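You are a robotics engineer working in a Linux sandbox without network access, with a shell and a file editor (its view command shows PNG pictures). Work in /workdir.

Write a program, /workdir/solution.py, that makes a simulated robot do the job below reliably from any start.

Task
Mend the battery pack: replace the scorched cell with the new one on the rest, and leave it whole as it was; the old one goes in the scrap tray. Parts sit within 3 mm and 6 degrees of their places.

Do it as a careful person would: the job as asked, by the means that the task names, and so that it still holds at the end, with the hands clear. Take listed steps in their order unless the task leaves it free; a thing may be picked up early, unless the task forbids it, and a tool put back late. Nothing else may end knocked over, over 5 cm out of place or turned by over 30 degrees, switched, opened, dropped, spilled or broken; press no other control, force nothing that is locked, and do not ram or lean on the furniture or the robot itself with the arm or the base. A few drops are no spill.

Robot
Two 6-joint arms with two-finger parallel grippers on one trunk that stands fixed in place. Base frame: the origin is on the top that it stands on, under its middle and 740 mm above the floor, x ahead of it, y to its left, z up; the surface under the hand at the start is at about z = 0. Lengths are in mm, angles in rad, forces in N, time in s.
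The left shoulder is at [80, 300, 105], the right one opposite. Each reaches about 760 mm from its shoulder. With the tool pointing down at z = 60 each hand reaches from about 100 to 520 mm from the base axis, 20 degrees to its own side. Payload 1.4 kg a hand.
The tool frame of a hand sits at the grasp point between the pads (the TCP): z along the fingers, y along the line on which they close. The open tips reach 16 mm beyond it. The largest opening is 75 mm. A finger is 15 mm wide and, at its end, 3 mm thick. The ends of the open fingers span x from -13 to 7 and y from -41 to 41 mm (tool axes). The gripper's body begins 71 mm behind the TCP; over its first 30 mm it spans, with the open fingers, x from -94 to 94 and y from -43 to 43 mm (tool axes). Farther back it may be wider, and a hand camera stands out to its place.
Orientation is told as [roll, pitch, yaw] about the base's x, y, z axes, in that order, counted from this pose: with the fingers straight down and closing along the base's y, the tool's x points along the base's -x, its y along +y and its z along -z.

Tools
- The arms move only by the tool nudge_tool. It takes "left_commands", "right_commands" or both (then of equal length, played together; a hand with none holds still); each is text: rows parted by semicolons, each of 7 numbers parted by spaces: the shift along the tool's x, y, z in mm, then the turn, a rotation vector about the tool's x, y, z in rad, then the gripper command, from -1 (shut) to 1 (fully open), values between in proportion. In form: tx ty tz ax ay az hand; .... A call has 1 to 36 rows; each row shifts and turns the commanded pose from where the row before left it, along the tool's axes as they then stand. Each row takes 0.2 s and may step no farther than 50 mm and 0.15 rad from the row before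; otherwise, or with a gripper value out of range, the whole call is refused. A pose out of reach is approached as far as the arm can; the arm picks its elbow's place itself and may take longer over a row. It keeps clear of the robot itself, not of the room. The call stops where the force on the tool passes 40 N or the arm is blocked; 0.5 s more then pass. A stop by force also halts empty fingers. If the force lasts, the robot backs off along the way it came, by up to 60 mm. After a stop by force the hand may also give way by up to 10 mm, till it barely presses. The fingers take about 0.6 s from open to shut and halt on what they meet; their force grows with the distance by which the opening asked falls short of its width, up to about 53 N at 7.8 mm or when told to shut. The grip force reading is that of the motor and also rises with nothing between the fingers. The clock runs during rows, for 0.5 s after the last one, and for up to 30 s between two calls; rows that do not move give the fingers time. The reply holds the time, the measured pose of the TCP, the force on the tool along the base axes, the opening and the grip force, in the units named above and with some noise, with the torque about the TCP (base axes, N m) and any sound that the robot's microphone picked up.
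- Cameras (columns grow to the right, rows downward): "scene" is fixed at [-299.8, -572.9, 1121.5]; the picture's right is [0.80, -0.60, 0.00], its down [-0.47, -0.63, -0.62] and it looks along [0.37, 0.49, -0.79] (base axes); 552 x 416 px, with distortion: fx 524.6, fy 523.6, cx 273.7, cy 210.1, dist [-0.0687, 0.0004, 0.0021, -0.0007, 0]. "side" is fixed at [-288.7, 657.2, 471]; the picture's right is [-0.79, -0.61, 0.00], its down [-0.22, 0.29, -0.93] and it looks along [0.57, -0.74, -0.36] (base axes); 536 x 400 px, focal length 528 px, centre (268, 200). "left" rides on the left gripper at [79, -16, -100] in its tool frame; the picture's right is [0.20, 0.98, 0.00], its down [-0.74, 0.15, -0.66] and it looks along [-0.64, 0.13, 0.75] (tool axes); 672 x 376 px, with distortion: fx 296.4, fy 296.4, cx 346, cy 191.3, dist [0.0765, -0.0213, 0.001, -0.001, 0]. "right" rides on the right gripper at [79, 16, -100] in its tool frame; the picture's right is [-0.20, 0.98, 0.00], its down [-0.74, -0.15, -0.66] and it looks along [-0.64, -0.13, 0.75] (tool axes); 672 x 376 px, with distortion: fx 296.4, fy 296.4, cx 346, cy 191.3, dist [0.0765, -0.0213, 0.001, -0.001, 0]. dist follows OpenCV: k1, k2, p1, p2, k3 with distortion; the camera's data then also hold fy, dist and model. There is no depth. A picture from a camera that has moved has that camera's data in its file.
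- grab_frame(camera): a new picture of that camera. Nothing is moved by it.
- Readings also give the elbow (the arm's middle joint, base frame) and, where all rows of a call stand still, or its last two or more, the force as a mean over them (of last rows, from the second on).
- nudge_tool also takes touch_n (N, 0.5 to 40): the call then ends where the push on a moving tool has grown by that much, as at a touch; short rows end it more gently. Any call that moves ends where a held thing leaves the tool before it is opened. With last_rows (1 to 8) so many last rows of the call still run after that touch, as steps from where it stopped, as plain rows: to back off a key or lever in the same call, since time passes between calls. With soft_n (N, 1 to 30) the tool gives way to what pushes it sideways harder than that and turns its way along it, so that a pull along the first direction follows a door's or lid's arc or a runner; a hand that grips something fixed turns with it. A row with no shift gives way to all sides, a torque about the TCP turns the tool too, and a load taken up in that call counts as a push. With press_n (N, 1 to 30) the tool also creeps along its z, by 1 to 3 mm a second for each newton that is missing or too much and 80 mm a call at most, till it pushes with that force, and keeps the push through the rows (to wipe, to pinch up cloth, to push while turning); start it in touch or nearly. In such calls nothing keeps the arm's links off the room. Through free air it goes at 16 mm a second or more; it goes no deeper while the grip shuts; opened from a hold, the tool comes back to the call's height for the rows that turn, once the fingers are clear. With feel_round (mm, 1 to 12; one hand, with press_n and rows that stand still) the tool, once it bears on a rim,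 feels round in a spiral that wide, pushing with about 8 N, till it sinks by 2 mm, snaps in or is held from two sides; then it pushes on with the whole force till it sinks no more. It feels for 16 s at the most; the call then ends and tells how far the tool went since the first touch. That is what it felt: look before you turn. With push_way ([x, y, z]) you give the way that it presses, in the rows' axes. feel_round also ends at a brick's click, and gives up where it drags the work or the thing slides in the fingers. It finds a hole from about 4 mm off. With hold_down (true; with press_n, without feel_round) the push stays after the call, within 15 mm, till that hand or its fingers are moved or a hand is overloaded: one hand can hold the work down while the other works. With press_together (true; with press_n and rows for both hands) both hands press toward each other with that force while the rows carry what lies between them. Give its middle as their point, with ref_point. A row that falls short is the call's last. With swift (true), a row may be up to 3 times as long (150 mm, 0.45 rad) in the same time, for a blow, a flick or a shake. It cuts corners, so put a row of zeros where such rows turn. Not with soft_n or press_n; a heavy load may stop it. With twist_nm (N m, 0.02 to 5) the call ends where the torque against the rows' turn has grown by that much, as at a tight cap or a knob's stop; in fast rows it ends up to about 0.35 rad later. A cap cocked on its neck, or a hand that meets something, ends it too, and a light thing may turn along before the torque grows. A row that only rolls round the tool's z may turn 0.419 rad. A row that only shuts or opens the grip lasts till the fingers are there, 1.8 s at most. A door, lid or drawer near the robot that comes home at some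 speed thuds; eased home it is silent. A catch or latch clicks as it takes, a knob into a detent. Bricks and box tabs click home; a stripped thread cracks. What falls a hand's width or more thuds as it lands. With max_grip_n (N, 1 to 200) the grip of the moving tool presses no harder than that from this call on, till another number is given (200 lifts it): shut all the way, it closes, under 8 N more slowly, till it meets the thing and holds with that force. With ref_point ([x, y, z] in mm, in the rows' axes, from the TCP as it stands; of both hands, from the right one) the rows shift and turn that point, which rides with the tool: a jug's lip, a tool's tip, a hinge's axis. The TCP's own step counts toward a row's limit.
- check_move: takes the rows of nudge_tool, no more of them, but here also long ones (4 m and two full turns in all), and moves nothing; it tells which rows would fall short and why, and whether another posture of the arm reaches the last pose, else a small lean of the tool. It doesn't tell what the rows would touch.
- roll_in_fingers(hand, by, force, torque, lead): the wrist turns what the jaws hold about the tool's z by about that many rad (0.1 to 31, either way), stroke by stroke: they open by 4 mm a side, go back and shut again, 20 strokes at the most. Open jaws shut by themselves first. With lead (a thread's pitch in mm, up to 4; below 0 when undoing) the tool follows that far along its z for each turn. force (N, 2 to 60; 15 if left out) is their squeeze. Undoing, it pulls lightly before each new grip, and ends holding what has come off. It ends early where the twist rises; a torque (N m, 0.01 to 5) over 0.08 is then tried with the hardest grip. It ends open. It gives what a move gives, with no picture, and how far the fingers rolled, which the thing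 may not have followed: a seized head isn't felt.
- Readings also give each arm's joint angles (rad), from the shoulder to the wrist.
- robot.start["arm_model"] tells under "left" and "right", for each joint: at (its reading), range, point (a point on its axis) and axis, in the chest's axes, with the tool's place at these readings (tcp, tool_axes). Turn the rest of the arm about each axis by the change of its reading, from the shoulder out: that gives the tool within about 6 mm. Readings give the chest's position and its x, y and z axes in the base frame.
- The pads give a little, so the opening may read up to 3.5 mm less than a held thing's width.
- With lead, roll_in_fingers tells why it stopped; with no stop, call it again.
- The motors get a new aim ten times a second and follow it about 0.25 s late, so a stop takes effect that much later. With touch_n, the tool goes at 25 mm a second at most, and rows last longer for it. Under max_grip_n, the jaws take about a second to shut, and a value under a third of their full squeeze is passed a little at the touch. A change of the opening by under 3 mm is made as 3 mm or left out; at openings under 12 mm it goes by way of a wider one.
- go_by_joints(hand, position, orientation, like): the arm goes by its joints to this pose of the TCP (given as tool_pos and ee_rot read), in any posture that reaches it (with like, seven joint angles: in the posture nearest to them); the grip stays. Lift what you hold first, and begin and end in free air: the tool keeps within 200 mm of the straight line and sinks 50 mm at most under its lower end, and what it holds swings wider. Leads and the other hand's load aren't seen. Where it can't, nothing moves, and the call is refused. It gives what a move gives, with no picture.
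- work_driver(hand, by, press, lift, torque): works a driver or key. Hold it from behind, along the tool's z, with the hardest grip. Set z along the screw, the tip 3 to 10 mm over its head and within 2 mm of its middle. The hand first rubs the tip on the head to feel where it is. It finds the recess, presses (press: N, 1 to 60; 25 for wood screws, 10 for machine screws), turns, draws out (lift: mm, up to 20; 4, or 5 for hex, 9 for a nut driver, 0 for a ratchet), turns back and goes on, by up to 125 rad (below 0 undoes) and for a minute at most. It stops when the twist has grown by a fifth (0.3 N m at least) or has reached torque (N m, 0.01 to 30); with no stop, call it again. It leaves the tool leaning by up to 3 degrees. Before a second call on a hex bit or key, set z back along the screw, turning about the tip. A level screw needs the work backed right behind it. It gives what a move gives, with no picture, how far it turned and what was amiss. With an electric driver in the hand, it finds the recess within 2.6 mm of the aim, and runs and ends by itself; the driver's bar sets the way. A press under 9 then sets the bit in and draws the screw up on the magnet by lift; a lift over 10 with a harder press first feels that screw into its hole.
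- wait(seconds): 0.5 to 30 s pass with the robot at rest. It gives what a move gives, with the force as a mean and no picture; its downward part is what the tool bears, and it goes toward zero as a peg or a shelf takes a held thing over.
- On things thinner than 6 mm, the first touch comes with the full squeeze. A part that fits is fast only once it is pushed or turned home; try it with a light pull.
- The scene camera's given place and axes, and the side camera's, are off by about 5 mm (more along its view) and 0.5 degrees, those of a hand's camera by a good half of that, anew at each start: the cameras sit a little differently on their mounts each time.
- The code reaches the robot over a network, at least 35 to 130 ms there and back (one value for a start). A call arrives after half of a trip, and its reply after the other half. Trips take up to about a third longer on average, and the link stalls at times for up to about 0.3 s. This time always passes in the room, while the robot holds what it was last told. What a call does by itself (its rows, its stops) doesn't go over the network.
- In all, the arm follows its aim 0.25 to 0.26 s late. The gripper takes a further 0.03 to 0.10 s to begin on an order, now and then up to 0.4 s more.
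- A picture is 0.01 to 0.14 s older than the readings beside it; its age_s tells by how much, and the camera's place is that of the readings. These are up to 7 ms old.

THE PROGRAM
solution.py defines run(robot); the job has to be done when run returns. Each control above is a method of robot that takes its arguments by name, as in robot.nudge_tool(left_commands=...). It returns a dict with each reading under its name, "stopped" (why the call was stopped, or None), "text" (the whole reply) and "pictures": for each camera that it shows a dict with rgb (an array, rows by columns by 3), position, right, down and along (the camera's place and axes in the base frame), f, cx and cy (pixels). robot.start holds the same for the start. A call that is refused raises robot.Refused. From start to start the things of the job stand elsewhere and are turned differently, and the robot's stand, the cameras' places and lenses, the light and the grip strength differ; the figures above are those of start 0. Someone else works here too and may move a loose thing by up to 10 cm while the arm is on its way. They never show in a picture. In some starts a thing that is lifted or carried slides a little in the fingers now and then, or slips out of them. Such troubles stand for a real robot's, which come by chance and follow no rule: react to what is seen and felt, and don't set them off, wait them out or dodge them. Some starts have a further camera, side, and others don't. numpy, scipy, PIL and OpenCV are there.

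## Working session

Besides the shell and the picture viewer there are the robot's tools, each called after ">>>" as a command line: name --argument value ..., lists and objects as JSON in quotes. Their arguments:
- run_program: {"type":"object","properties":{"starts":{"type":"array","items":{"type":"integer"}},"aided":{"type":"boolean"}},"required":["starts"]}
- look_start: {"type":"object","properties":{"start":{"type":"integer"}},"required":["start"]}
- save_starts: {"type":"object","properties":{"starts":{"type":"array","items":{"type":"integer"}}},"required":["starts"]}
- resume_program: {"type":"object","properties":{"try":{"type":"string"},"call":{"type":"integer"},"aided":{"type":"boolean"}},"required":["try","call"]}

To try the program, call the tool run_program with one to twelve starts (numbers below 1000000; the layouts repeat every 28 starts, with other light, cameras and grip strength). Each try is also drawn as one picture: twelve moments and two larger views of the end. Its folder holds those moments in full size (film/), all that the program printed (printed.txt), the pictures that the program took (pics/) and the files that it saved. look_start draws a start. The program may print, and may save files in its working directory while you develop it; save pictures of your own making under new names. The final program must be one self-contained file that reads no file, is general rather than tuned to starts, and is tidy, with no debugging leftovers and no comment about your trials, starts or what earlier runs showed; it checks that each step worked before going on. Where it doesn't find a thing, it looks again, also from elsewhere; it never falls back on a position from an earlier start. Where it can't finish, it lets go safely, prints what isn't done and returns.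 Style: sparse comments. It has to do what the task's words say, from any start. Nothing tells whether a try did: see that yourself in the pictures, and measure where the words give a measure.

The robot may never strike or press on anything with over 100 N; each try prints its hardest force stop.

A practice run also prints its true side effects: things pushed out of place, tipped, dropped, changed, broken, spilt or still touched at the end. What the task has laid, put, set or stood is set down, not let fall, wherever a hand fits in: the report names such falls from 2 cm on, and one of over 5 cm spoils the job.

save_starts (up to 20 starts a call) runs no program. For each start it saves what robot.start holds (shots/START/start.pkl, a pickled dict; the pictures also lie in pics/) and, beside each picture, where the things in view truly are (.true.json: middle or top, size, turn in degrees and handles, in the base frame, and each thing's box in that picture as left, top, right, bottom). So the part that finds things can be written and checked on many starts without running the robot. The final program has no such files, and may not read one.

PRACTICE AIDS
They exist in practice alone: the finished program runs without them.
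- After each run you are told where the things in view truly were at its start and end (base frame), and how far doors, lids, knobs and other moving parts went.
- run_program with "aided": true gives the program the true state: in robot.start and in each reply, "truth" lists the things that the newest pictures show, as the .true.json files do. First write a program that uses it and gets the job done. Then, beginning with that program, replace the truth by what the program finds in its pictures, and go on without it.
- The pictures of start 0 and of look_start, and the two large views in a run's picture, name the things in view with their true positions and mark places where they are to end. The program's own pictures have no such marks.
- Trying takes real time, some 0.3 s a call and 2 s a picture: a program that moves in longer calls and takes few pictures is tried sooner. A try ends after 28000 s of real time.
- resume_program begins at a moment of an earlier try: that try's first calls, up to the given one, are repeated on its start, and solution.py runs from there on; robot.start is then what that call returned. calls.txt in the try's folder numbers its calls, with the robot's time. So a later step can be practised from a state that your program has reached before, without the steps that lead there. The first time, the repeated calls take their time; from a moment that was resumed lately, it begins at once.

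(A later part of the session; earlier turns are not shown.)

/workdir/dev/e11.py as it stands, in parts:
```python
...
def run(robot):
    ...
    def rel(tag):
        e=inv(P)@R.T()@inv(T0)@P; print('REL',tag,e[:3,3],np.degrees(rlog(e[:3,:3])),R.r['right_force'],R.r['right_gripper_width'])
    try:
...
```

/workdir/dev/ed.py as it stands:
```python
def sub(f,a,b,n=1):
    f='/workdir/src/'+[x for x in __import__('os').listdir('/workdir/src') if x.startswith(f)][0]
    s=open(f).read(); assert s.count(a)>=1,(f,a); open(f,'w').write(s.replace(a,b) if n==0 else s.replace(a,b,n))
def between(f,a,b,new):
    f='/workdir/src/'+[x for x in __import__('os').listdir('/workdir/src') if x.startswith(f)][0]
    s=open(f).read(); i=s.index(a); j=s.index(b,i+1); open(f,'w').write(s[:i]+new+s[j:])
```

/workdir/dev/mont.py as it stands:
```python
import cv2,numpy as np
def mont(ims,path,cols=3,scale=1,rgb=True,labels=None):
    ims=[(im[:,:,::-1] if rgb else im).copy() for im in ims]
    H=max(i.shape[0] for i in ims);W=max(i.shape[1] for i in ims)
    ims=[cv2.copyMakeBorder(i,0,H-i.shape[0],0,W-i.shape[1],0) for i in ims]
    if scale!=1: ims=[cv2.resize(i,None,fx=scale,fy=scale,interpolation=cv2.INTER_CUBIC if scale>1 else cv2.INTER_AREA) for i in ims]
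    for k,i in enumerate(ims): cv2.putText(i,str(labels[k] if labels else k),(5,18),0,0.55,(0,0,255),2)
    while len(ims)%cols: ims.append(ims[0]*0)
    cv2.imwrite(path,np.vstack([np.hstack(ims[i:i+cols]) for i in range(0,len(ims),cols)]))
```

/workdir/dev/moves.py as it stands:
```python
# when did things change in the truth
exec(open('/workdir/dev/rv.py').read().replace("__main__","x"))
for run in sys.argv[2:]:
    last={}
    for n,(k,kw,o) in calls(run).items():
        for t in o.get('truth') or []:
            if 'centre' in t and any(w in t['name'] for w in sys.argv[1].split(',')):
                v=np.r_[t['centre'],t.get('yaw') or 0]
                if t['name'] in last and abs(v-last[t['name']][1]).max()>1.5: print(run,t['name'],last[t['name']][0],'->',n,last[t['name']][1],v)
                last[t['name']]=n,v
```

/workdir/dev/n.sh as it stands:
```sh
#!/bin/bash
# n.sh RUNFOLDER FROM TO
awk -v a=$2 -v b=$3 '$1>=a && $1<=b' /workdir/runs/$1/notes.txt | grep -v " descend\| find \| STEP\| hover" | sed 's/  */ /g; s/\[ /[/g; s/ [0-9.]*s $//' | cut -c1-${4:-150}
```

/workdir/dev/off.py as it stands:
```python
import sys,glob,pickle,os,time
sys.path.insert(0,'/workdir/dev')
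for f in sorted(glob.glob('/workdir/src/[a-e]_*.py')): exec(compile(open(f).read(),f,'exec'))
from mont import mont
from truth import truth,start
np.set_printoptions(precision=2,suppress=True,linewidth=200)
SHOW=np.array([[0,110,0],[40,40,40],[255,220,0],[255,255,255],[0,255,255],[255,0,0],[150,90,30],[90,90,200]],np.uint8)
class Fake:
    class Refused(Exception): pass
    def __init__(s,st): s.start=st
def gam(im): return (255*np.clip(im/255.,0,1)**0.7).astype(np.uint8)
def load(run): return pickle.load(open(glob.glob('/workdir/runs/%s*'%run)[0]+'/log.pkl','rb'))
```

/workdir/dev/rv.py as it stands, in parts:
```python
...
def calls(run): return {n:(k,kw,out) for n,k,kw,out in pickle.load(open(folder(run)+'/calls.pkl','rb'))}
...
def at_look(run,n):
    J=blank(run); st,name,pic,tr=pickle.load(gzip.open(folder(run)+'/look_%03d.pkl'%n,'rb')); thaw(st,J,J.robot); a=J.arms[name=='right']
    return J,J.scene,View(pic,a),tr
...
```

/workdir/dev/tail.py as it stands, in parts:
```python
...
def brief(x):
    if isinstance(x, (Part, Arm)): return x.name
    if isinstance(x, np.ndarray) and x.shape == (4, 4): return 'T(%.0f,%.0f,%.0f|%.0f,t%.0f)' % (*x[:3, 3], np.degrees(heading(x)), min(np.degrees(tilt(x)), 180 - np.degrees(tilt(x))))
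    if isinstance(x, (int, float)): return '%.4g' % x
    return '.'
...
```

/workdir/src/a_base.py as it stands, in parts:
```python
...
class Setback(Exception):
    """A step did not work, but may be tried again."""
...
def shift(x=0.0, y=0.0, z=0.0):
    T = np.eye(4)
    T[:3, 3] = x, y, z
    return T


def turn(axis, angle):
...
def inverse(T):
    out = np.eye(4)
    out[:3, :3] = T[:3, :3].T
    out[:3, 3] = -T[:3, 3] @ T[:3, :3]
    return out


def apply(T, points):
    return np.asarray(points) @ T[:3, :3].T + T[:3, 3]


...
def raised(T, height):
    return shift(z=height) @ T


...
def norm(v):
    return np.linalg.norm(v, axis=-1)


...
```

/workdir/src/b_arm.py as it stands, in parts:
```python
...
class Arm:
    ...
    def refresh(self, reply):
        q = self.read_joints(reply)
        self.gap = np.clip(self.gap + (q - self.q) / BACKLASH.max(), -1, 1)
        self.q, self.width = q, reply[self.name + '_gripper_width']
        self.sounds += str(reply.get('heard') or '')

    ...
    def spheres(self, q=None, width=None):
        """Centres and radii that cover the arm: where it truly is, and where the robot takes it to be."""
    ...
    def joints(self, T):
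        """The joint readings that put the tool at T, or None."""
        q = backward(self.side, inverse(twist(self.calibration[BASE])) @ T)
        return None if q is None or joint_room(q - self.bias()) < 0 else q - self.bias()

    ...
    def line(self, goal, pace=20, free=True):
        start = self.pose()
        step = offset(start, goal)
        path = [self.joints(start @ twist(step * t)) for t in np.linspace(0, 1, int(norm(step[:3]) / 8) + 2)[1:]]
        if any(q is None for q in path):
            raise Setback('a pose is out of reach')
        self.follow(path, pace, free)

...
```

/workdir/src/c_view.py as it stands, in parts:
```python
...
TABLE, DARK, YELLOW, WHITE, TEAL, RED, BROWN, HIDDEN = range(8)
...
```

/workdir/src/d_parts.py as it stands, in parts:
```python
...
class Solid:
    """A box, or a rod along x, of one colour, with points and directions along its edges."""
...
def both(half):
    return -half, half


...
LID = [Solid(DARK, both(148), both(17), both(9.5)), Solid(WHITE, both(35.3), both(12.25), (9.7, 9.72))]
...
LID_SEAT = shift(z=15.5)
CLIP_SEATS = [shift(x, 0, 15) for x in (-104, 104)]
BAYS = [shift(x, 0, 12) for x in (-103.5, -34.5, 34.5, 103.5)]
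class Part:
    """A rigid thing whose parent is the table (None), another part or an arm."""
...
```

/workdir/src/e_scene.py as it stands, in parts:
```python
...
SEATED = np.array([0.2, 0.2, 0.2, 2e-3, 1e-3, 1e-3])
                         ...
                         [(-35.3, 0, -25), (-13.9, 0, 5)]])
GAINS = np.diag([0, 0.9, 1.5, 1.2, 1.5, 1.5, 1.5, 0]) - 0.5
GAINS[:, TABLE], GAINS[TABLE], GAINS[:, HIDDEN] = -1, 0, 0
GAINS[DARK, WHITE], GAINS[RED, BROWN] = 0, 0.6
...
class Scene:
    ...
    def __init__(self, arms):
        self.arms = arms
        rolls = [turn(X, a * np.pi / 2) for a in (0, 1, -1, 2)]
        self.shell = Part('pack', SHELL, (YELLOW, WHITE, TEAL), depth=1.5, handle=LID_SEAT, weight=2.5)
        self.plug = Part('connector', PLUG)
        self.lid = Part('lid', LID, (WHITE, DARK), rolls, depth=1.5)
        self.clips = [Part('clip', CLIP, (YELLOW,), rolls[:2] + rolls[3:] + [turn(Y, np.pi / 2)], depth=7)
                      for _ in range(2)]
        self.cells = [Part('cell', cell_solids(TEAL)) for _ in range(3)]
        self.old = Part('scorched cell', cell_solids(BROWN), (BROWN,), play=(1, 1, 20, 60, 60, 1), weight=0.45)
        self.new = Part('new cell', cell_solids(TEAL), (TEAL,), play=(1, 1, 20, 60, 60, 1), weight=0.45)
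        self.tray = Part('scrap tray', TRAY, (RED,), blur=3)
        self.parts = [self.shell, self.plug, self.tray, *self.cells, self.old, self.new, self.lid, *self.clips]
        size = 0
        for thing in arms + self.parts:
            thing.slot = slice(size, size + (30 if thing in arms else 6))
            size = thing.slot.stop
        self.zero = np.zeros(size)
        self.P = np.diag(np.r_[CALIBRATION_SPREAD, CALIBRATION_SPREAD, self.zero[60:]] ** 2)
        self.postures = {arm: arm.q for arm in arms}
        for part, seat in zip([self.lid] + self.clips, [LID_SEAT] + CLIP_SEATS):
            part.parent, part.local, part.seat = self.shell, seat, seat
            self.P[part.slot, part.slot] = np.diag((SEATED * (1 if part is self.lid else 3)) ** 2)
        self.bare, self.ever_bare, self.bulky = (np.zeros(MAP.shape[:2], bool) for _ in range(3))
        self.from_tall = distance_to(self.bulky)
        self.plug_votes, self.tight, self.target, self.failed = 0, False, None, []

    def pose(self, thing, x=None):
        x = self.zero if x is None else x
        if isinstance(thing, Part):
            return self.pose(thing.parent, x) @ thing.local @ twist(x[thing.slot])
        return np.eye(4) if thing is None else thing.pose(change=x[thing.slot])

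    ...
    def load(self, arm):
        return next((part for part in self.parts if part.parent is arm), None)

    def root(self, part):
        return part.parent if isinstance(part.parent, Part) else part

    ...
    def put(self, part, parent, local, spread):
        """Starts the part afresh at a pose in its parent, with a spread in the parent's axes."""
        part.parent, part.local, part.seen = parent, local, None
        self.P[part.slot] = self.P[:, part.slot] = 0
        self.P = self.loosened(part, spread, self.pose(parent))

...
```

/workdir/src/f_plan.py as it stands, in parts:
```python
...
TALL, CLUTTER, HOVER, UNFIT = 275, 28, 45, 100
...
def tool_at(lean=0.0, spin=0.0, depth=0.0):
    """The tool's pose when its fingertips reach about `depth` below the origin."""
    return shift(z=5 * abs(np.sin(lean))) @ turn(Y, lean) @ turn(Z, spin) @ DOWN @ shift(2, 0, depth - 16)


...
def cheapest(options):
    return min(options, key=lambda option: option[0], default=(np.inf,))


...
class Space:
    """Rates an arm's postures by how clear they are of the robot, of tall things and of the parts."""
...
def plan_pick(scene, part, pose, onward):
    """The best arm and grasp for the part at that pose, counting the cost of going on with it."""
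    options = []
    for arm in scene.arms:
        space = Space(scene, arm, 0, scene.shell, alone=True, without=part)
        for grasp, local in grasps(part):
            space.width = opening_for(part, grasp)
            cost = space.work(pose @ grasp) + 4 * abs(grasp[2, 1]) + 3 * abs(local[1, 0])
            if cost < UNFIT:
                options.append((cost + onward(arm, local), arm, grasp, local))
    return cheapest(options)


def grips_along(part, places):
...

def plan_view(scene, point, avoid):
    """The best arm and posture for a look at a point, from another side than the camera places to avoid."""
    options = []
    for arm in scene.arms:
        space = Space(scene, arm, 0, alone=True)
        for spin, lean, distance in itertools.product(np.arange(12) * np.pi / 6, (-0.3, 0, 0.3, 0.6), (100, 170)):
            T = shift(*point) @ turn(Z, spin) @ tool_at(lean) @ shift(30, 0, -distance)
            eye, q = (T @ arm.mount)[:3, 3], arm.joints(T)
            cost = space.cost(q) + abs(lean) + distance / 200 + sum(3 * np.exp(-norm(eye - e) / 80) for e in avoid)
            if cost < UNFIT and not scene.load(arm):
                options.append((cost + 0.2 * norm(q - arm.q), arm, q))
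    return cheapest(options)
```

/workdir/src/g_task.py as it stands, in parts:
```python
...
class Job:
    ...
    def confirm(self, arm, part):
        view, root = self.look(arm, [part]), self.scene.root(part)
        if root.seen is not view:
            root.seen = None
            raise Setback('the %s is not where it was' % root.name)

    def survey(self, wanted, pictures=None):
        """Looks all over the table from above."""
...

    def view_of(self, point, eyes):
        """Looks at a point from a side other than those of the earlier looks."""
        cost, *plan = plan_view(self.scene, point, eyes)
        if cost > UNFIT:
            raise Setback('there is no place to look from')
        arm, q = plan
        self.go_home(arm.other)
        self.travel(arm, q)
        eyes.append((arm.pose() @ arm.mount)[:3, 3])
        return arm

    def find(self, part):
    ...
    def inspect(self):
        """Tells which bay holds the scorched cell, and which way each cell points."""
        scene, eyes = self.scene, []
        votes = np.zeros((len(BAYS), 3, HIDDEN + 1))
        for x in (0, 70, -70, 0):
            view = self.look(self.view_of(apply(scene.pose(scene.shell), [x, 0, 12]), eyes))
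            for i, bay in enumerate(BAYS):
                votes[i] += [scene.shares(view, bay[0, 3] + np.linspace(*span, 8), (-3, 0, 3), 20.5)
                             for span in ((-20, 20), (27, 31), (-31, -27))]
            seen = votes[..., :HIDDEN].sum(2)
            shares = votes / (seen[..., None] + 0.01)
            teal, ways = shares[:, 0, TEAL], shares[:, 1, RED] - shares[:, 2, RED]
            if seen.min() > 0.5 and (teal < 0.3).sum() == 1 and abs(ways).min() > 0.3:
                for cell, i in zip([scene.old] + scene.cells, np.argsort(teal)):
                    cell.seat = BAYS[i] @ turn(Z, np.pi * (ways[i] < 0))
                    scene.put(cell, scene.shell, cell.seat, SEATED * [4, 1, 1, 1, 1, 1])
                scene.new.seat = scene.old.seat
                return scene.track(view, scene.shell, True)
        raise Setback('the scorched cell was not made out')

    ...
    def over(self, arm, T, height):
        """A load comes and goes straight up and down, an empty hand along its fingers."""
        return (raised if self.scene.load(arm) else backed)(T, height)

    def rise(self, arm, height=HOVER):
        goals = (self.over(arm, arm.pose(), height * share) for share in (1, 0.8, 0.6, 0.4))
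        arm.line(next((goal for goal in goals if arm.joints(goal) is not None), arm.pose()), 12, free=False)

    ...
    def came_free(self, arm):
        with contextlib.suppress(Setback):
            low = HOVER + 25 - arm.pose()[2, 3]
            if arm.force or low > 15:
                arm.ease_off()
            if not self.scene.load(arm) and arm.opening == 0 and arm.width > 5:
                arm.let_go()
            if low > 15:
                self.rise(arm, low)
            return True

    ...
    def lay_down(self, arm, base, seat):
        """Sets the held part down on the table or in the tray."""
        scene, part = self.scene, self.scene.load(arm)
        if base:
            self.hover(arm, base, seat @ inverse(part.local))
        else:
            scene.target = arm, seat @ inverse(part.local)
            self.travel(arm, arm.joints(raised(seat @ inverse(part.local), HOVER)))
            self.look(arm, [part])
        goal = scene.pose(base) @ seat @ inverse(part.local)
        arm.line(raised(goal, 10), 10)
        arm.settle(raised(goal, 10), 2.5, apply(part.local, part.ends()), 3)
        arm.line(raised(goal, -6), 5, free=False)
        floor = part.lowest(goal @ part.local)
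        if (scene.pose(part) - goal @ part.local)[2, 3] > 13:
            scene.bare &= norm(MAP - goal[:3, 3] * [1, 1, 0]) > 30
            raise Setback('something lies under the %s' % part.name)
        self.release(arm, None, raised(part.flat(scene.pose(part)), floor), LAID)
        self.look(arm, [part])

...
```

```bash
cd /workdir; sed -n '301,$p' src/g_task.py
```

```text
    def fetch(self, part, base, seats):
        """Gets the part into a hand that can take it to a seat, by way of the table if need be."""
        for _ in range(4):
            if part.parent not in self.arms:
                self.find(base or part)
                self.pick(part, base, seats)
            cost, *seat = plan_place(self.scene, part.parent, part, part.local, base, seats)
            if cost < RELAY:
                self.go_home(part.parent.other)
                return part.parent, *seat
            self.park(part, base, seats)
        raise Setback('no grasp takes the %s to its place' % part.name)

    def move(self, part, seats, base=None):
        arm, seat = self.fetch(part, base, seats)
        self.lay_down(arm, base, seat)

    def lower(self, arm, part, seat, entry, clearance):
        """Lowers the held part so that it is exactly over its seat at the height where it enters."""
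        goal = self.scene.pose(self.scene.shell) @ seat @ inverse(part.local)
        q = arm.joints(raised(goal, entry))
        if q is None:
            raise Setback('a pose is out of reach')
        q[1] += clearance / jacobian(arm.side, q)[2, 1]
        arm.line(arm.pose(q), 10)
        arm.settle(arm.pose(q), 0.5, apply(part.local, part.ends()), 8)
        arm.dip(clearance + 4, 4)

    def misfit(self, part, seat):
        """How far the part's ends are from their places in the pack."""
        pose = inverse(self.scene.pose(self.scene.shell) @ seat) @ self.scene.pose(part)
        return apply(pose, part.ends()) - part.ends()

    def press_in(self, arm, part, seat, force):
        scene, arm.sounds = self.scene, ''
        arm.line(scene.pose(scene.shell) @ seat @ inverse(part.local), 4, free=False)
        q = arm.q
        for share in (0.35, 0.6, 0.8, 1) if force > 10 else (1,):
            if not arm.sounds:
                arm.push(-force * share, q, 2)
        arm.push(-3)
        scene.shake(scene.shell, 1)
        scene.P = scene.loosened(part, SLID / 5, arm.pose())

    # Steps

    def bring_pack(self):
        """Puts the pack where both hands can work on it, unless it lies well enough."""
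        if not self.origin:
            self.find(self.scene.shell)
            here, _, *self.benches = plan_bench(self.scene)
            if here[0] < cheapest(self.benches)[0] + WORTH_MOVING:
                return self.done.add(self.scene.shell)
        self.move(self.scene.shell, self.benches)
        self.done.add(self.scene.shell)

    def return_pack(self):
        scene, (arm, q, local) = self.scene, self.origin
        spots = [(0, scene.shell.flat(arm.pose(q) @ local))]
        if on_map(scene.distances([scene.tray]), apply(spots[0][1], np.linspace(*scene.shell.ends()))).min() < 20:
            spots = free_spots(scene, scene.shell, spots[0][1], 3)[:20]
        self.move(scene.shell, spots)
        self.origin = None

    def take_off_lid(self):
        scene, lid = self.scene, self.scene.lid
        self.pick(lid, None, varied(lid, free_spots(scene, lid, scene.pose(lid)), 80, 30))

    def scrap_old_cell(self):
        self.move(self.scene.old, TRAY_SEATS, self.scene.tray)
        self.done.add(self.scene.old)

    def check_tray(self):
        scene = self.scene
        scene.tray.seen = scene.old.seen = None
        self.find(scene.tray)
        self.find(scene.old)
        inside = abs(offset(scene.pose(scene.tray), scene.pose(scene.old))[:3]) < (52, 37, 30)
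        if not inside.all():
            self.done.remove(scene.old)
            raise Setback('the scorched cell is not in the tray')
        self.done.add(scene.tray)

    def insert_new_cell(self):
        scene, cell = self.scene, self.scene.new
        arm, seat = self.fetch(cell, scene.shell, [(0, cell.seat)])
        self.hover(arm, scene.shell, seat @ inverse(cell.local))
        self.descend(arm, scene.shell, seat @ inverse(cell.local), 22, 2)
        self.lower(arm, cell, seat, 12, 7)
        self.press_in(arm, cell, seat, 30)
        self.release(arm, scene.shell, seat, SEATED)
        self.check_new_cell()

    def check_new_cell(self):
        """Measures the height of the cell's ends from the side."""
        scene, cell = self.scene, self.scene.new
        lengthwise = apply(scene.pose(cell), [(x, 0, 140) for x in range(-150, 151, 75)])
        arm = self.view_of(scene.pose(cell)[:3, 3], list(lengthwise))
        scene.put(cell, scene.shell, cell.seat, SEATED * [5, 2, 20, 1, 100, 10])
        if self.look(arm, [cell]) is not cell.seen or self.misfit(cell, cell.seat)[:, 2].max() > 3:
            raise Setback('the new cell is not home')
        scene.put(cell, scene.shell, cell.seat, SEATED * [4, 1, 2, 1, 10, 1])
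        self.done.add(cell)

    def press_new_cell(self):
        """Presses on the higher end of a cell that has not gone home."""
        scene, cell = self.scene, self.scene.new
        place = np.clip(300 * cell.local[2, 0], -15, 15)
        scene.put(cell, scene.shell, cell.seat, SEATED)
        spaces = [Space(scene, arm, 0, scene.shell, alone=True) for arm in self.arms]
        cost, arm, hold = cheapest((space.work(scene.pose(cell) @ hold, -FIRM, [backed]) + abs(hold[0, 3] - place) / 8,
                                    space.arm, hold) for space in spaces for _, hold, _ in presses_on(cell, range(-20, 21, 10)))
        if cost > UNFIT:
            raise Setback('the new cell is out of reach')
        self.go_home(arm.other)
        self.hold_down(arm, cell, raised(hold, 4), 0)
        self.withdraw()
        self.check_new_cell()

    def close_lid(self):
        scene, lid = self.scene, self.scene.lid
        arm, seat = self.fetch(lid, scene.shell, [(0, lid.seat)])
        space = Space(scene, arm, arm.width, alone=True)
        asides = [shift(y=y) @ seat @ inverse(lid.local) for y in (-45, 45)]
        _, aside = cheapest((space.work(scene.pose(scene.shell) @ T) + (T @ arm.mount)[1, 3] * np.sign(T[1, 3]) / 15, T)
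                            for T in asides)
        self.hover(arm, scene.shell, aside, 35)
        arm.line(raised(scene.pose(scene.shell) @ seat @ inverse(lid.local), 30), 12)
        x, y = LID_TRIES[self.misses % len(LID_TRIES)]
        aim = shift(x, y * (scene.plug.local[1, 1] if scene.plug in scene.known() else 1)) @ seat
        self.lower(arm, lid, aim, 8, 10)
        self.press_in(arm, lid, aim, 8)
        self.look(arm, [lid])
        if self.misfit(lid, seat)[:, 2].max() > 2.2:
            raise Setback('the lid did not go on')
        self.release(arm, scene.shell, seat, SEATED)
        self.done.add(lid)

    def stand_up(self, clip):
        """Gives a fallen clip a quarter turn: the hand takes it leaning one way and sets it down leaning the other."""
        scene, pose = self.scene, self.scene.pose(clip)
        axis = pose[:3, 1] if pose[2, 2] < -0.7 else np.cross(pose[:3, 2], [0, 0, 1])
        clip.handle = inverse(pose) @ raised(shift(*pose[:3, 3]) @ turn(Z, np.arctan2(-axis[0], axis[1])), 3)
        seats = [(cost / 2 + 5 * left, clip.resting(shift(*spot[:3, 3]) @ turn(Z, angle) @ turn(Y, np.pi / 2 - left)
                                                    @ inverse(clip.handle)))
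                 for cost, spot in varied(clip, free_spots(scene, clip, pose), 90, 6)
                 for angle in np.arange(12) * np.pi / 6 for left in (0.15, 0.3)]
        self.move(clip, seats)

    def clip_on(self, clip):
        scene, pack = self.scene, self.scene.shell
        if clip.parent is None:
            self.find(clip)
            if scene.pose(clip)[2, 2] < 0.7:
                return self.stand_up(clip)
            clip.handle = np.eye(4)
        turned = heading(inverse(scene.pose(pack)) @ scene.pose(clip))
        seats = [(1 - np.cos(turned + flip), clip.seat @ turn(Z, flip)) for flip in (0, np.pi)]
        arm, seat = self.fetch(clip, pack, seats)
        self.hover(arm, pack, seat @ inverse(clip.local))
        for y in 0, 0, 1, -1:
            self.descend(arm, pack, seat @ inverse(clip.local), 30, 3)
            self.lower(arm, clip, shift(y=y) @ seat, 22, 7)
            arm.line(raised(scene.pose(pack) @ seat @ inverse(clip.local), 8), 6, free=False)
            if self.misfit(clip, seat)[:, 2].mean() < 16:
                break
            scene.P = scene.loosened(clip, SLID / 5, arm.pose())
        else:
            raise Setback('a clip did not go over the lid')
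        for x in 0, 2, -2:
            self.descend(arm, pack, shift(x) @ seat @ inverse(clip.local), 8, 0.8)
            self.press_in(arm, clip, shift(x) @ seat, HARDEST)
            if arm.sounds:
                self.done.add(clip)
                return self.release(arm, pack, seat, SEATED * 3)
        raise Setback('a clip did not snap home')

    def next_step(self):
        """What is to be done next, in words and as a function; None when all is done."""
        scene = self.scene
        held = next((part for part in scene.parts if part.parent in self.arms), None)
        if scene.shell not in self.done:
            return 'bring the pack within reach of both hands', self.bring_pack
        if scene.new not in self.done:
            if held in [scene.lid] + scene.clips:
                return 'put the %s aside' % held.name, lambda: self.park(held)
            for clip in scene.clips:
                if clip.parent is scene.shell:
                    return 'take off a clip', lambda: self.pull_out(clip)
            if scene.lid.parent is scene.shell:
                return 'take off the lid', self.take_off_lid
            if scene.old.seat is None:
                return 'find the scorched cell', self.inspect
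            if scene.old.parent is scene.shell:
                return 'take out the scorched cell', lambda: self.pull_out(scene.old, scene.tray, TRAY_SEATS)
            if scene.old not in self.done:
                return 'lay the scorched cell in the tray', self.scrap_old_cell
            if scene.new.parent is scene.shell:
                return 'press the new cell home', self.press_new_cell
            return 'put in the new cell', self.insert_new_cell
        if scene.lid not in self.done:
            return 'put on the lid', self.close_lid
        for clip in sorted(scene.clips, key=lambda clip: clip is not held):
            if clip not in self.done:
                return 'put on a clip', lambda: self.clip_on(clip)
        if self.origin is not None:
            return 'put the pack back', self.return_pack
        if scene.old not in self.done:
            return 'lay the scorched cell in the tray', self.scrap_old_cell
        if scene.tray not in self.done:
            return 'check the tray', self.check_tray

    def recover(self):
        scene = self.scene
        for arm in self.arms:
            part = scene.load(arm)
            if part and arm.width < arm.held_width - 5:
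                part.dropped = True
                scene.put(part, None, part.flat(scene.pose(part)), ASKEW)
            if arm.width < arm.held_width - 5:
                arm.held_width = arm.weight = 0
        self.withdraw()
        if scene.shell.local is not None:
            scene.shake(scene.shell, 3)

    def attempt(self, task, action):
        scene = self.scene
        scene.target = None
        try:
            action()
            scene.failed, self.misses = [], 0
        except Setback as setback:
            print('Could not %s this time: %s.' % (task, setback))
            scene.failed += [scene.target] if scene.target else []
            self.misses += 1
            self.recover()

    def finish(self):
        """Sets down whatever is still held, and takes both hands away."""
        for arm in self.arms:
            part = self.scene.load(arm)
            for _ in range(3):
                if part and part.parent is arm:
                    self.attempt('set the %s down' % part.name, lambda: self.park(part))
        for arm in self.arms * 2:
            if not self.scene.load(arm):
                self.attempt('take the %s hand away' % arm.name, lambda: self.go_home(arm))

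    def run(self):
        wanted = [self.scene.shell, self.scene.tray, self.scene.new]
        self.attempt('look around', lambda: self.survey(wanted, self.robot.start['pictures']))
        self.work()

    def work(self):
        setbacks = 0
        while (step := self.next_step()) and self.misses < 8 and setbacks < 30:
            self.attempt(*step)
            setbacks += self.misses > 0
        self.finish()
        print('Not done: %s, and all that follows.' % step[0] if step else 'The pack is mended.')


def run(robot):
    Job(robot).run()
```

```bash
cd /workdir; cat dev/rv.py; cat dev/tail.py; dev/n.sh 034_start4 58 72 220
```

```text
# helpers to look into a run
import sys,glob,pickle,os,time
sys.path.insert(0,'/workdir/dev')
for f in sorted(glob.glob('/workdir/src/[a-g]_*.py')): exec(compile(open(f).read(),f,'exec'))
exec(open('/workdir/dev/tail.py').read())
from mont import mont
np.set_printoptions(precision=2,suppress=True,linewidth=200)
def folder(run): return sorted(glob.glob('/workdir/runs/%s*'%run))[0]
def calls(run): return {n:(k,kw,out) for n,k,kw,out in pickle.load(open(folder(run)+'/calls.pkl','rb'))}
class Fake:
    class Refused(Exception): pass
    def __init__(s,st): s.start=st
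def blank(run): R=Fake(pickle.load(open(folder(run)+'/start.pkl','rb'))); return Job(R)
def at_look(run,n):
    J=blank(run); st,name,pic,tr=pickle.load(gzip.open(folder(run)+'/look_%03d.pkl'%n,'rb')); thaw(st,J,J.robot); a=J.arms[name=='right']
    return J,J.scene,View(pic,a),tr
def at_step(run,n):
    J=blank(run); thaw(pickle.load(gzip.open(folder(run)+'/step_%03d.pkl'%n,'rb')),J,J.robot); return J
def ovs(run,ns,cols=2,sc=1): mont([cv2.imread(folder(run)+'/ov_%03d.jpg'%n)[...,::-1] for n in ns],'/workdir/v/a.png',cols,sc)
if __name__=='__main__' and len(sys.argv)>2: ns=eval(sys.argv[2]); ovs(sys.argv[1],ns,2 if len(ns)<=6 else 3,1 if len(ns)<=6 else .7)
def extra(o): return [l[:330] for l in o['text'].split('\n') if not l.startswith(('left_','right_','chest','t:'))]
def replay(run):
    """aim (as the rows add up from the last known pose) and reading per call"""
    C=calls(run); J=blank(run)
    for n,(k,kw,o) in C.items():
        if k=='nudge_tool' or k=='go_by_joints': yield n,k,kw,o,J.arms[('right_commands' in kw) or kw.get('hand')=='right']
def truth_at(run,n,words=('cell','clip','batt','tray')):
    tr=pickle.load(gzip.open(folder(run)+'/look_%03d.pkl'%n,'rb'))[3] or []
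    return [(t['name'],t['centre'],t.get('yaw'),t.get('tilt')) for t in tr if 'centre' in t and any(w in t['name'] for w in words)]


# ======== debug tail
import gzip, pickle, time, copy, glob, traceback, io
RESUME = None
class Spy:
    def __init__(s, robot): s.r = robot; s.start = robot.start; s.Refused = robot.Refused; s.n = 0; s.t = 0; s.log = []; s.truth = None
    def __getattr__(s, k):
        if k.startswith('__') or k == 'r': raise AttributeError(k)
        def call(**kw):
            s.n += 1; out = getattr(s.r, k)(**kw); s.t = out.get('t', s.t)
            if out.get('truth'): s.truth = out['truth']
            if out.get('stopped') or out.get('heard') or 'out of reach' in out['text']: note('  !', k, out.get('stopped'), out.get('heard'), 'REACH' * ('out of reach' in out['text']))
            s.log.append((s.n, k, kw, {a: b for a, b in out.items() if a not in ('pictures',)}))
            if k == 'grab_frame': s.pic = out['pictures'][kw['camera']]
            return out
        return call
NOTES = []
def note(*a): NOTES.append('%3d %5.1f ' % (SPY.n, SPY.t) + ' '.join(str(x) for x in a))
def freeze(job):
    class P(pickle.Pickler):
        def persistent_id(s, o): return 'robot' if isinstance(o, Spy) else ('view' if isinstance(o, View) else None)
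        def reducer_override(s, o):
            return (str, ('CLASS' + o.__name__,)) if False else NotImplemented
    def plain(o, memo):
        if id(o) in memo: return ('ref', memo[id(o)])
        if isinstance(o, (Spy, View)): return ('x', type(o).__name__)
        if isinstance(o, (Job, Scene, Arm, Part)):
            memo[id(o)] = k = len(memo); return ('obj', k, type(o).__name__, {a: plain(b, memo) for a, b in vars(o).items() if a not in ('solids', 'hull', 'rests', 'marks', 'play', 'blur', 'depth', 'handle')})
        if isinstance(o, (list, set, tuple)): return (type(o).__name__, [plain(x, memo) for x in o])
        if isinstance(o, dict): return ('dict', [(plain(a, memo), plain(b, memo)) for a, b in o.items()])
        return ('v', copy.deepcopy(o))
    return plain(job, {})
def thaw(data, job, robot):
    objs = {}; arms = iter(job.arms); sc = job.scene
    def which(name, d):
        if name == 'Job': return job
        if name == 'Scene': return sc
        if name == 'Arm': return job.arms[d['name'][1] == 'right']
        return next(p for p in sc.parts if p.slot == d['slot'][1])
    def un(t):
        if t[0] == 'ref': return objs[t[1]]
        if t[0] == 'x': return robot if t[1] == 'Spy' else 'view'
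        if t[0] == 'obj':
            objs[t[1]] = o = which(t[2], t[3])
            for a, b in t[3].items(): setattr(o, a, un(b))
            return o
        if t[0] in ('list', 'set', 'tuple'): return {'list': list, 'set': set, 'tuple': tuple}[t[0]](un(x) for x in t[1])
        if t[0] == 'dict': return {un(a): un(b) for a, b in t[1]}
        return t[1]
    return un(data)
def overlay(S, v, sc=1.3):
    im = cv2.resize((255 * np.clip(v.rgb / 255., 0, 1) ** 0.7).astype(np.uint8), None, fx=sc, fy=sc, interpolation=cv2.INTER_CUBIC)
    o, p, n, sd = S.edges(v, S.known(), S.zero)
    if len(o):
        pl, s = v.crossings(project(p), n, sd, 4); ok = ((abs(pl) < 1.3) & (s > .2)).any(1)
        for u, k in zip(project(p), ok): cv2.circle(im, tuple(np.round(((u + .5) * sc - .5) * 8).astype(int)), 7, (0, 0, 255) if k else (255, 0, 255), -1, cv2.LINE_AA, 3)
    return im
def vs_truth(S, truth=None, only=None):
    out = []; truth = [t for t in truth or SPY.truth or [] if 'centre' in t]
    for p, name in [(S.lid, 'battery lid'), (S.clips[0], 'lid clip'), (S.clips[1], 'lid clip'), (S.old, 'scorched cell'), (S.new, 'cell'), (S.cells[0], 'cell')]:
        ts = [t for t in truth if t['name'] == name]
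        if p in S.known() and ts and (only is None or p in only):
            T = S.pose(p); t = min(ts, key=lambda t: norm(T[:3, 3] - t['centre']))
            out.append('%s(%.0f,%.0f,%.0f|%.0f)' % (p.name[:3], *(T[:3, 3] - t['centre']), (np.degrees(heading(T)) - t['yaw'] + 90) % 180 - 90))
    return ' '.join(out)
def brief(x):
    if isinstance(x, (Part, Arm)): return x.name
    if isinstance(x, np.ndarray) and x.shape == (4, 4): return 'T(%.0f,%.0f,%.0f|%.0f,t%.0f)' % (*x[:3, 3], np.degrees(heading(x)), min(np.degrees(tilt(x)), 180 - np.degrees(tilt(x))))
    if isinstance(x, (int, float)): return '%.4g' % x
    return '.'
def traced(cls, name, after=None):
    f = getattr(cls, name)
    def g(s, *a, **k):
        if not after: note(name, *map(brief, a))
        out = f(s, *a, **k)
        if after: after(s, out, *a)
        return out
    setattr(cls, name, g)
def instrument():
    for n in 'survey find inspect hover descend close_on release pick hold_down pull_out lay_down park lower press_in recover withdraw check_new_cell stand_up check_tray'.split():
        if hasattr(Job, n): traced(Job, n)
    traced(Job, 'misfit', lambda s, out, *a: note('  misfit', out.ravel().round(1)))
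    traced(Arm, 'settle', lambda s, out, goal, *a: note('  settle', out, (s.pose() - goal)[:3, 3].round(1), np.degrees(offset(goal, s.pose())[3:]).round(1)))
    traced(Arm, 'push', lambda s, out, f, *a: note('  push', s.name[0], round(f), s.pose()[:3, 3].round(1), 'F', np.round(SPY.log[-1][3][s.name + '_force']), 'other z %.1f' % s.other.pose()[2, 3], np.round(SPY.log[-1][3][s.other.name + '_force'])))
    traced(Arm, 'grip', lambda s, out, o: note('  grip', s.name[0], round(o), s.width))
    look, step, accept = Job.look, Job.next_step, Scene.accept
    Q = []
    def acc(s, view, fitted, P):
        if not any(isinstance(k, Arm) for k in fitted[2]): Q.append('%s %.2f' % ('+'.join(k.name[:4] for k in s.parts if k in fitted[2]), fitted[2].get(None, 0)))
        return accept(s, view, fitted, P)
    def look2(s, arm, wanted=(), pictures=None):
        n = SPY.n + (pictures is None)
        pictures = pictures or s.robot.grab_frame(camera=arm.name)['pictures']
        pickle.dump((freeze(s), arm.name, pictures[arm.name], SPY.truth), gzip.open('look_%03d.pkl' % n, 'wb', 1))
        S = s.scene; Q.clear(); root = S.root(wanted[0]) if wanted else S.shell; rel = lambda: inverse(arm.pose()) @ S.pose(root) if root.local is not None else np.eye(4)
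        before = rel(); t = time.process_time(); v = look(s, arm, wanted, pictures); d = offset(before, rel())
        note('  look', arm.name[0], root.name, 'OK' if root.seen is v else 'MISS', d[:3].round(1), np.degrees(d[3:]).round(1), '; '.join(Q), '%.1fs' % (time.process_time() - t), vs_truth(S, None, [S.load(arm), root] + [S.lid if S.lid.parent is S.shell else S.cells[0]] * (root is S.shell)))
        if S.known():
            im = overlay(S, v); cv2.putText(im, '%d %s %s' % (n, root.name, 'OK' if root.seen is v else 'MISS'), (8, 22), 0, .7, (255, 255, 0), 2); cv2.imwrite('ov_%03d.jpg' % n, im[..., ::-1])
        return v
    def step2(s):
        out = step(s); note('STEP', out and out[0]); pickle.dump(freeze(s), gzip.open('step_%03d.pkl' % SPY.n, 'wb', 1)); return out
    Job.look, Job.next_step, Scene.accept = look2, step2, acc
    init = Setback.__init__
    Setback.__init__ = lambda s, *a: (note('SETBACK', *a), init(s, *a))[1]
def run(robot):
    global SPY
    np.set_printoptions(precision=2, suppress=True, linewidth=200)
    SPY = Spy(robot); instrument()
    try:
        if RESUME:
            folder, SPY.n = RESUME; SPY.start = pickle.load(open('/workdir/runs/%s/start.pkl' % folder, 'rb'))
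            job = Job(SPY); thaw(pickle.load(gzip.open('/workdir/runs/%s/step_%03d.pkl' % RESUME, 'rb')), job, SPY)
            pickle.dump(SPY.start, open('start.pkl', 'wb')); job.work()
        else:
            pickle.dump(robot.start, open('start.pkl', 'wb')); Job(SPY).run()
    except Exception:
        print(traceback.format_exc()[-900:])
    finally:
        open('notes.txt', 'w').write('\n'.join(NOTES) + '\n'); pickle.dump(SPY.log, open('calls.pkl', 'wb'))
 58 161.5 withdraw
 61 164.8 look l pack OK [0.8 -0.6 0.9] [-0.2 0. 0.2] conn+lid+clip 0.92; clip 1.00 0.2s lid(-13,3,1|0)
 61 164.8 park clip
 62 169.3 lay_down right . T(215,-250,13|90,t0)
 64 172.1 look r clip OK [0.8 0. 0.1] [0. 0.2 0. ] clip 1.00 0.1s cli(-11,3,2|0)
 65 174.3 settle True [-0.5 0.2 -1.4] [0.5 -0.2 0.1]
 66 176.0 release right . T(214,-249,13|90,t0) .
 67 177.6 grip r 54 53.3
 69 179.9 look r clip OK [2. 0.6 0.5] [-0.1 -0.2 -1.6] clip 1.00 0.1s cli(-11,3,0|-1)
 69 179.9 pull_out clip
 69 179.9 hold_down right lid T(11,3,25|71,t10) 0
 71 186.2 look r pack OK [-1.5 -0.5 -0.6] [0.1 0.1 -0.2] conn+lid+clip 0.94; scra 1.00; new 0.85; clip 0.98 0.2s lid(-13,3,1|0)
```

```bash
cd /workdir; cat dev/p2.py; cat dev/p3.py; cat dev/s.sh dev/n.sh build.sh; ls; ls tries | tail -20
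```

```text
# kinematic dry run of the task logic
exec(open('/workdir/dev/p1.py').read().split("if __name__")[0].replace("exec(open('/workdir/dev/off.py').read().replace('[a-e]_','[a-f]_'))","exec(open('/workdir/dev/off.py').read().replace('[a-e]_','[a-g]_'))"))
import traceback
ROWS=[0]; LOG=[]
def follow(s,path,pace=30,free=True):
    P=[s.pose(q)[:3,3] for q in [s.q]+list(path)]; ROWS[0]+=norm(np.diff(P,axis=0)).sum()/pace+6; s.q=path[-1].copy(); s.force=0; s.width=s.held_width or s.opening
Arm.follow=follow
Arm.send=lambda s,*a,**k:None
Arm.settle=lambda s,*a,**k:True
def dip(s,d,rows=3): s.q=s.q+np.eye(6)[1]*d/-jacobian(s.side,s.q)[2,1]
Arm.dip=dip
def push(s,f,q=None,rows=3):
    s.force=f
    if f<-33 and not s.weight_ or f>15: LOG.append('%.0fN'%(np.sign(f)*35*s.pushing(s.q,np.sign(f)*35)[1]))
    if f>14: s.q=s.joints(raised(s.pose(),25))
    if f<-20: s.sounds='snap'
Arm.push=push; Arm.weight_=0
h0=Job.hold_down
def hd(s,arm,part,hold,o):
    if not o: LOG.append('press%s%s'%(arm.name[0],ang(part.local@hold)))
    LOG.append('@%.0f'%apply(part.local@hold,[0,0,12])[0]); h0(s,arm,part,hold,o)
Job.hold_down=hd
def grip(s,o): s.opening=o; s.width=o or s.expect; s.held_width=0 if o else s.width
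Arm.grip=grip
Arm.reset_aim=lambda s:setattr(s,'in_step',True)
g0=Job.close_on
def grasp(s,arm,part,g,o): arm.expect=part.width(g)-1; LOG.append('%s:%s%s'%(part.name[:3],arm.name[0],ang(g).replace(',+0)',')').replace(',-0)',')'))); g0(s,arm,part,g,o)
Job.close_on=grasp
l0=Job.lay_down
def lay(s,arm,base,seat): T=s.scene.pose(base)@seat; LOG.append('>%.0f,%.0f|%.0f'%(*T[:2,3],np.degrees(heading(T)))); l0(s,arm,base,seat)
Job.lay_down=lay
def look(s,arm,wanted=()):
    for p in wanted: s.scene.root(p).seen=p.seen=1
    return 1
Job.look=look
def inspect(s):
    S=s.scene; s.view_of(S.pose(S.shell)[:3,3],[]); order=list(RNG.permutation(4)); f=np.pi*RNG.integers(2)
    for c,i in zip([S.old]+S.cells,order): c.seat=BAYS[i]@turn(Z,f); S.put(c,S.shell,c.seat,SEATED)
    S.new.seat=S.old.seat
Job.inspect=inspect
Job.survey=lambda s,*a:None
p0=Space.path
def path(s,goal):
    t=time.time(); p=p0(s,goal); w=max(s.cost(q) for q in p)
    if time.time()-t>.5 or w>2.5: LOG.append('[path %.1fs %.1f]'%(time.time()-t,w))
    return p
Space.path=path
for s in eval(sys.argv[1]):
    RNG=np.random.default_rng(s+(int(sys.argv[2]) if len(sys.argv)>2 else 0)); S=fake(s); J=Job(Fake(start(s))); J.scene,J.arms=S,S.arms; LOG.clear(); ROWS[0]=0; t=time.time()
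    for p in S.parts: p.seen=1
    try: J.work()
    except Exception: print(traceback.format_exc()[-700:])
    print(s,'%.0fs cpu, %.0fs moving'%(time.time()-t,ROWS[0]*.2),' '.join(LOG))
# attainable pull at the chosen bench
exec(open('/workdir/dev/p1.py').read().split("if __name__")[0].replace("exec(open('/workdir/dev/off.py').read().replace('[a-e]_','[a-f]_'))","exec(open('/workdir/dev/off.py').read().replace('[a-e]_','[a-g]_'))"))
def able(S,part):
    c,*r=plan_pull(S,part)
    if c>UNFIT: return 'NONE'
    a,g,l,(held,h,o)=r; seat=part.local[0,3]; place=apply(held.local@h,[0,0,12])[0]; s=np.sign(seat-place); lev=(148+s*seat)/(148+s*place)
    p=35*a.pushing(a.joints(S.pose(part)@g),35)[1]; hh=35*a.other.pushing(a.other.joints(S.pose(held)@h),-35)[1]
    return '%.0f%s(%.0f)'%(min(p-2,(hh+3)/lev),'g' if o else 'p',c)
for s in eval(sys.argv[1]):
    S=fake(s); t=time.time(); B=plan_bench(S); best=cheapest(B[2:]); spot=B[0][1] if B[0][0]<best[0]+WORTH_MOVING else best[1]; t=time.time()-t
    S.shell.local=spot; out=[able(S,c) for c in S.clips]
    for c in S.clips+[S.lid]: c.local=c.parent=None
    for i in range(4):
        for c,b in zip([S.old]+S.cells,np.roll(BAYS,-i,0)): S.put(c,S.shell,b,SEATED)
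        out.append(able(S,S.old))
    print(s,'%.0fs'%t,'stay' if spot is B[0][1] else '','%.0f,%.0f|%.0f'%(*spot[:2,3],np.degrees(heading(spot))),' '.join(out),flush=True)
#!/bin/bash
# s.sh RUN : setbacks per start
for d in /workdir/runs/$1_start*; do echo "== $(basename $d) $(grep -c . $d/notes.txt)"; grep "STEP\|SETBACK" $d/notes.txt | awk '/STEP/{s=$0; next} {sub(/.*STEP /,"",s); print "   " $0 "  [" s "]"}' | sed 's/  */ /g; s/SETBACK //' | head -${2:-8}; grep -h " pop\| snap" $d/notes.txt | awk '{print $1}' | while read n; do grep "^ *$n .* push" $d/notes.txt | awk '{printf "%s ", $5}'; done; echo; done
#!/bin/bash
# n.sh RUNFOLDER FROM TO
awk -v a=$2 -v b=$3 '$1>=a && $1<=b' /workdir/runs/$1/notes.txt | grep -v " descend\| find \| STEP\| hover" | sed 's/  */ /g; s/\[ /[/g; s/ [0-9.]*s $//' | cut -c1-${4:-150}
#!/bin/bash
# usage: build.sh [final | resume FOLDER CALL]
cd /workdir; cat src/[a-g]_*.py > solution.py
if [ "$1" != final ]; then cat dev/tail.py >> solution.py; fi
if [ "$1" = resume ]; then sed -i "s/^RESUME = None/RESUME = ('$2', $3)/" solution.py; fi
python3 -m py_compile solution.py && wc -l solution.py
__pycache__
build.sh
dev
pics
runs
shots
solution.py
src
start0
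truth.txt
vls: cannot access 'tries': No such file or directory
```

```bash
cd /workdir; cat > /tmp/t.py <<'E'
exec(open('/workdir/dev/rv.py').read().replace("__main__","x"))
run='034_start4'; C=calls(run)
J,S,v,tr=at_look(run,64); a=J.arms[1]
T=S.pose(S.tray); print('tray',brief(T))
for n in range(62,70):
    k,kw,o=C[n]
    if k!='nudge_tool': continue
    a.refresh(o); sp=a.spheres(None,a.width)[0]
    g=np.min([norm((abs(apply(inverse(T@shift(*s.middle)),sp[:,:3]))-s.half).clip(0))-sp[:,3] for s in S.tray.solids],0)
    i=g.argmin(); corner=apply(a.pose(),[(-94,y,-71) for y in (-43,43)]+[(-85,y*(a.width/2+20),-60) for y in (-1,1)])
    print(n,brief(a.pose()),'w',a.width,'min gap %.1f sphere %d'%(g[i],i),sp[i].round(),'corners in tray',apply(inverse(T),corner).round().tolist(),o['right_force'])
E
python3 /tmp/t.py; python3 dev/moves.py tray runs/034_start4
```

```text
tray T(324,-390,-0|-29,t0)
62 T(256,-119,73|89,t40) w 40.0 min gap 94.7 sphere 17 [ 272. -224.  101.   30.] corners in tray [[-172.0, 80.0, 68.0], [-96.0, 121.0, 67.0], [-176.0, 93.0, 65.0], [-106.0, 132.0, 64.0]] [0.6, -1.1, -2.3]
63 T(216,-253,69|89,t41) w 40.0 min gap 38.7 sphere 6 [ 244. -348.   77.   19.] corners in tray [[-142.0, -57.0, 62.0], [-67.0, -16.0, 61.0], [-146.0, -44.0, 60.0], [-76.0, -5.0, 58.0]] [1.7, 2.5, 1.6]
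65 T(214,-254,34|89,t41) w 40.0 min gap 14.9 sphere 6 [ 243. -348.   42.   19.] corners in tray [[-142.0, -58.0, 27.0], [-67.0, -16.0, 25.0], [-146.0, -44.0, 24.0], [-76.0, -5.0, 23.0]] [0.4, 0.4, 2.8]
66 T(214,-253,27|89,t42) w 40.0 min gap 13.6 sphere 6 [ 242. -348.   33.   19.] corners in tray [[-143.0, -58.0, 18.0], [-68.0, -16.0, 16.0], [-148.0, -44.0, 16.0], [-78.0, -5.0, 14.0]] [-3.0, -0.4, 13.1]
67 T(210,-252,30|87,t43) w 53.3 min gap 12.0 sphere 6 [ 244. -347.   34.   19.] corners in tray [[-148.0, -59.0, 20.0], [-73.0, -18.0, 17.0], [-158.0, -48.0, 18.0], [-77.0, -4.0, 15.0]] [-4.9, -4.3, 16.3]
68 T(213,-295,75|88,t43) w 54.0 min gap 32.8 sphere 6 [ 248. -390.   79.   19.] corners in tray [[-124.0, -95.0, 66.0], [-49.0, -54.0, 62.0], [-135.0, -85.0, 64.0], [-52.0, -39.0, 60.0]] [-1.0, 3.4, -0.4]Traceback (most recent call last):
  File "/workdir/dev/moves.py", line 5, in <module>
    for n,(k,kw,o) in calls(run).items():
                      ~~~~~^^^^^
  File "<string>", line 9, in calls
  File "<string>", line 8, in folder
IndexError: list index out of range
```

```bash
cd /workdir; cp -r src dev/src_bak4; cat > /tmp/e.py <<'E'
exec(open('/workdir/dev/ed.py').read())
sub('e', "GAINS = np.diag([0, 0.9, 1.5, 1.2, 1.5, 1.5, 1.5, 0]) - 0.5\nGAINS[:, TABLE], GAINS[TABLE], GAINS[:, HIDDEN] = -1, 0, 0",
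 "GAINS = np.diag([0, 0.9, 1.5, 1.2, 1.5, 1.5, 1.5, 0]) - 0.5\nGAINS[HIDDEN], GAINS[:, TABLE], GAINS[TABLE], GAINS[:, HIDDEN] = 0.3, -1, 0, 0")
sub('e', "        self.lid = Part('lid', LID,", "        self.contents = Part('unknown cells', [Solid(HIDDEN, both(136), both(9.2), (2.8, 21.2), True)])\n        self.lid = Part('lid', LID,")
sub('e', "self.parts = [self.shell, self.plug, self.tray, *self.cells, self.old, self.new, self.lid, *self.clips]",
 "self.parts = [self.shell, self.plug, self.tray, *self.cells, self.old, self.new, self.lid, *self.clips]\n        self.parts.insert(2, self.contents)")
sub('e', "for part, seat in zip([self.lid] + self.clips, [LID_SEAT] + CLIP_SEATS):", "for part, seat in zip([self.contents, self.lid] + self.clips, [shift(), LID_SEAT] + CLIP_SEATS):")
sub('e', "(SEATED * (1 if part is self.lid else 3))", "(SEATED * (3 if part in self.clips else 1))")
between('f', "def plan_view(", "    return cheapest(options)\n\n\x00" if False else "            if cost < UNFIT and not scene.load(arm):", '''def plan_view(scene, point, avoid, across):
    """The best arm and posture for a look at a point, away from earlier camera places and, if asked, across the pack."""
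    options = []
    for arm in scene.arms:
        space = Space(scene, arm, 0, alone=True)
        for spin, lean, distance in itertools.product(np.arange(12) * np.pi / 6, (-0.3, 0, 0.3, 0.6), (100, 170)):
            T = shift(*point) @ turn(Z, spin) @ tool_at(lean) @ shift(30, 0, -distance)
            eye, q = (T @ arm.mount)[:3, 3], arm.joints(T)
            cost = space.cost(q) + abs(lean) + distance / 200 + sum(3 * np.exp(-norm(eye - e) / 80) for e in avoid)
            if across:
                cost += 6 * max(0.55 - abs(scene.pose(scene.shell)[:3, 1] @ (eye - point)) / norm(eye - point), 0)
''')
sub('g', "def view_of(self, point, eyes):", "def view_of(self, point, eyes, across=False):")
sub('g', "plan_view(self.scene, point, eyes)", "plan_view(self.scene, point, eyes, across)")
between('g', "        scene, eyes = self.scene, []\n        votes", "            for i, bay in enumerate(BAYS):", '''        scene, eyes = self.scene, []
        votes = np.zeros((len(BAYS), 3, HIDDEN + 1))
        self.find(scene.shell)
        for x in (0, 70, -70, 0):
            view = self.confirm(self.view_of(apply(scene.pose(scene.shell), [x, 0, 12]), eyes, True), scene.shell)
''')
sub('g', "                scene.new.seat = scene.old.seat\n", "                scene.new.seat, scene.contents.parent, scene.contents.local = scene.old.seat, None, None\n")
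sub('g', "            raise Setback('the %s is not where it was' % root.name)\n", "            raise Setback('the %s is not where it was' % root.name)\n        return view\n")
between('g', "        lengthwise = apply(", "        scene.put(cell, scene.shell, cell.seat, SEATED * [5", "        arm = self.view_of(scene.pose(cell)[:3, 3], [], True)\n")
sub('g', '''    def rise(self, arm, height=HOVER):
        goals = (self.over(arm, arm.pose(), height * share) for share in (1, 0.8, 0.6, 0.4))''', '''    def rise(self, arm, height=HOVER, leave=raised):
        goals = (leave(arm.pose(), height * share) for share in (1, 0.8, 0.6, 0.4))''')
sub('g', "                self.rise(arm, low)", "                self.rise(arm, low, raised if self.scene.load(arm) else backed)")
sub('g', "arm.line(raised(goal, -6), 5, free=False)", "arm.line(raised(goal, -4), 5, free=False)")
E
python3 /tmp/e.py; cat dev/ed.py; grep -n "def plan_view" -A18 src/f_plan.py; ./build.sh
```

```text
def sub(f,a,b,n=1):
    f='/workdir/src/'+[x for x in __import__('os').listdir('/workdir/src') if x.startswith(f)][0]
    s=open(f).read(); assert s.count(a)>=1,(f,a); open(f,'w').write(s.replace(a,b) if n==0 else s.replace(a,b,n))
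def between(f,a,b,new):
    f='/workdir/src/'+[x for x in __import__('os').listdir('/workdir/src') if x.startswith(f)][0]
    s=open(f).read(); i=s.index(a); j=s.index(b,i+1); open(f,'w').write(s[:i]+new+s[j:])
304:def plan_view(scene, point, avoid, across):
305-    """The best arm and posture for a look at a point, away from earlier camera places and, if asked, across the pack."""
306-    options = []
307-    for arm in scene.arms:
308-        space = Space(scene, arm, 0, alone=True)
309-        for spin, lean, distance in itertools.product(np.arange(12) * np.pi / 6, (-0.3, 0, 0.3, 0.6), (100, 170)):
310-            T = shift(*point) @ turn(Z, spin) @ tool_at(lean) @ shift(30, 0, -distance)
311-            eye, q = (T @ arm.mount)[:3, 3], arm.joints(T)
312-            cost = space.cost(q) + abs(lean) + distance / 200 + sum(3 * np.exp(-norm(eye - e) / 80) for e in avoid)
313-            if across:
314-                cost += 6 * max(0.55 - abs(scene.pose(scene.shell)[:3, 1] @ (eye - point)) / norm(eye - point), 0)
315-            if cost < UNFIT and not scene.load(arm):
316-                options.append((cost + 0.2 * norm(q - arm.q), arm, q))
317-    return cheapest(options)
318-
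319-
1967 solution.py
```

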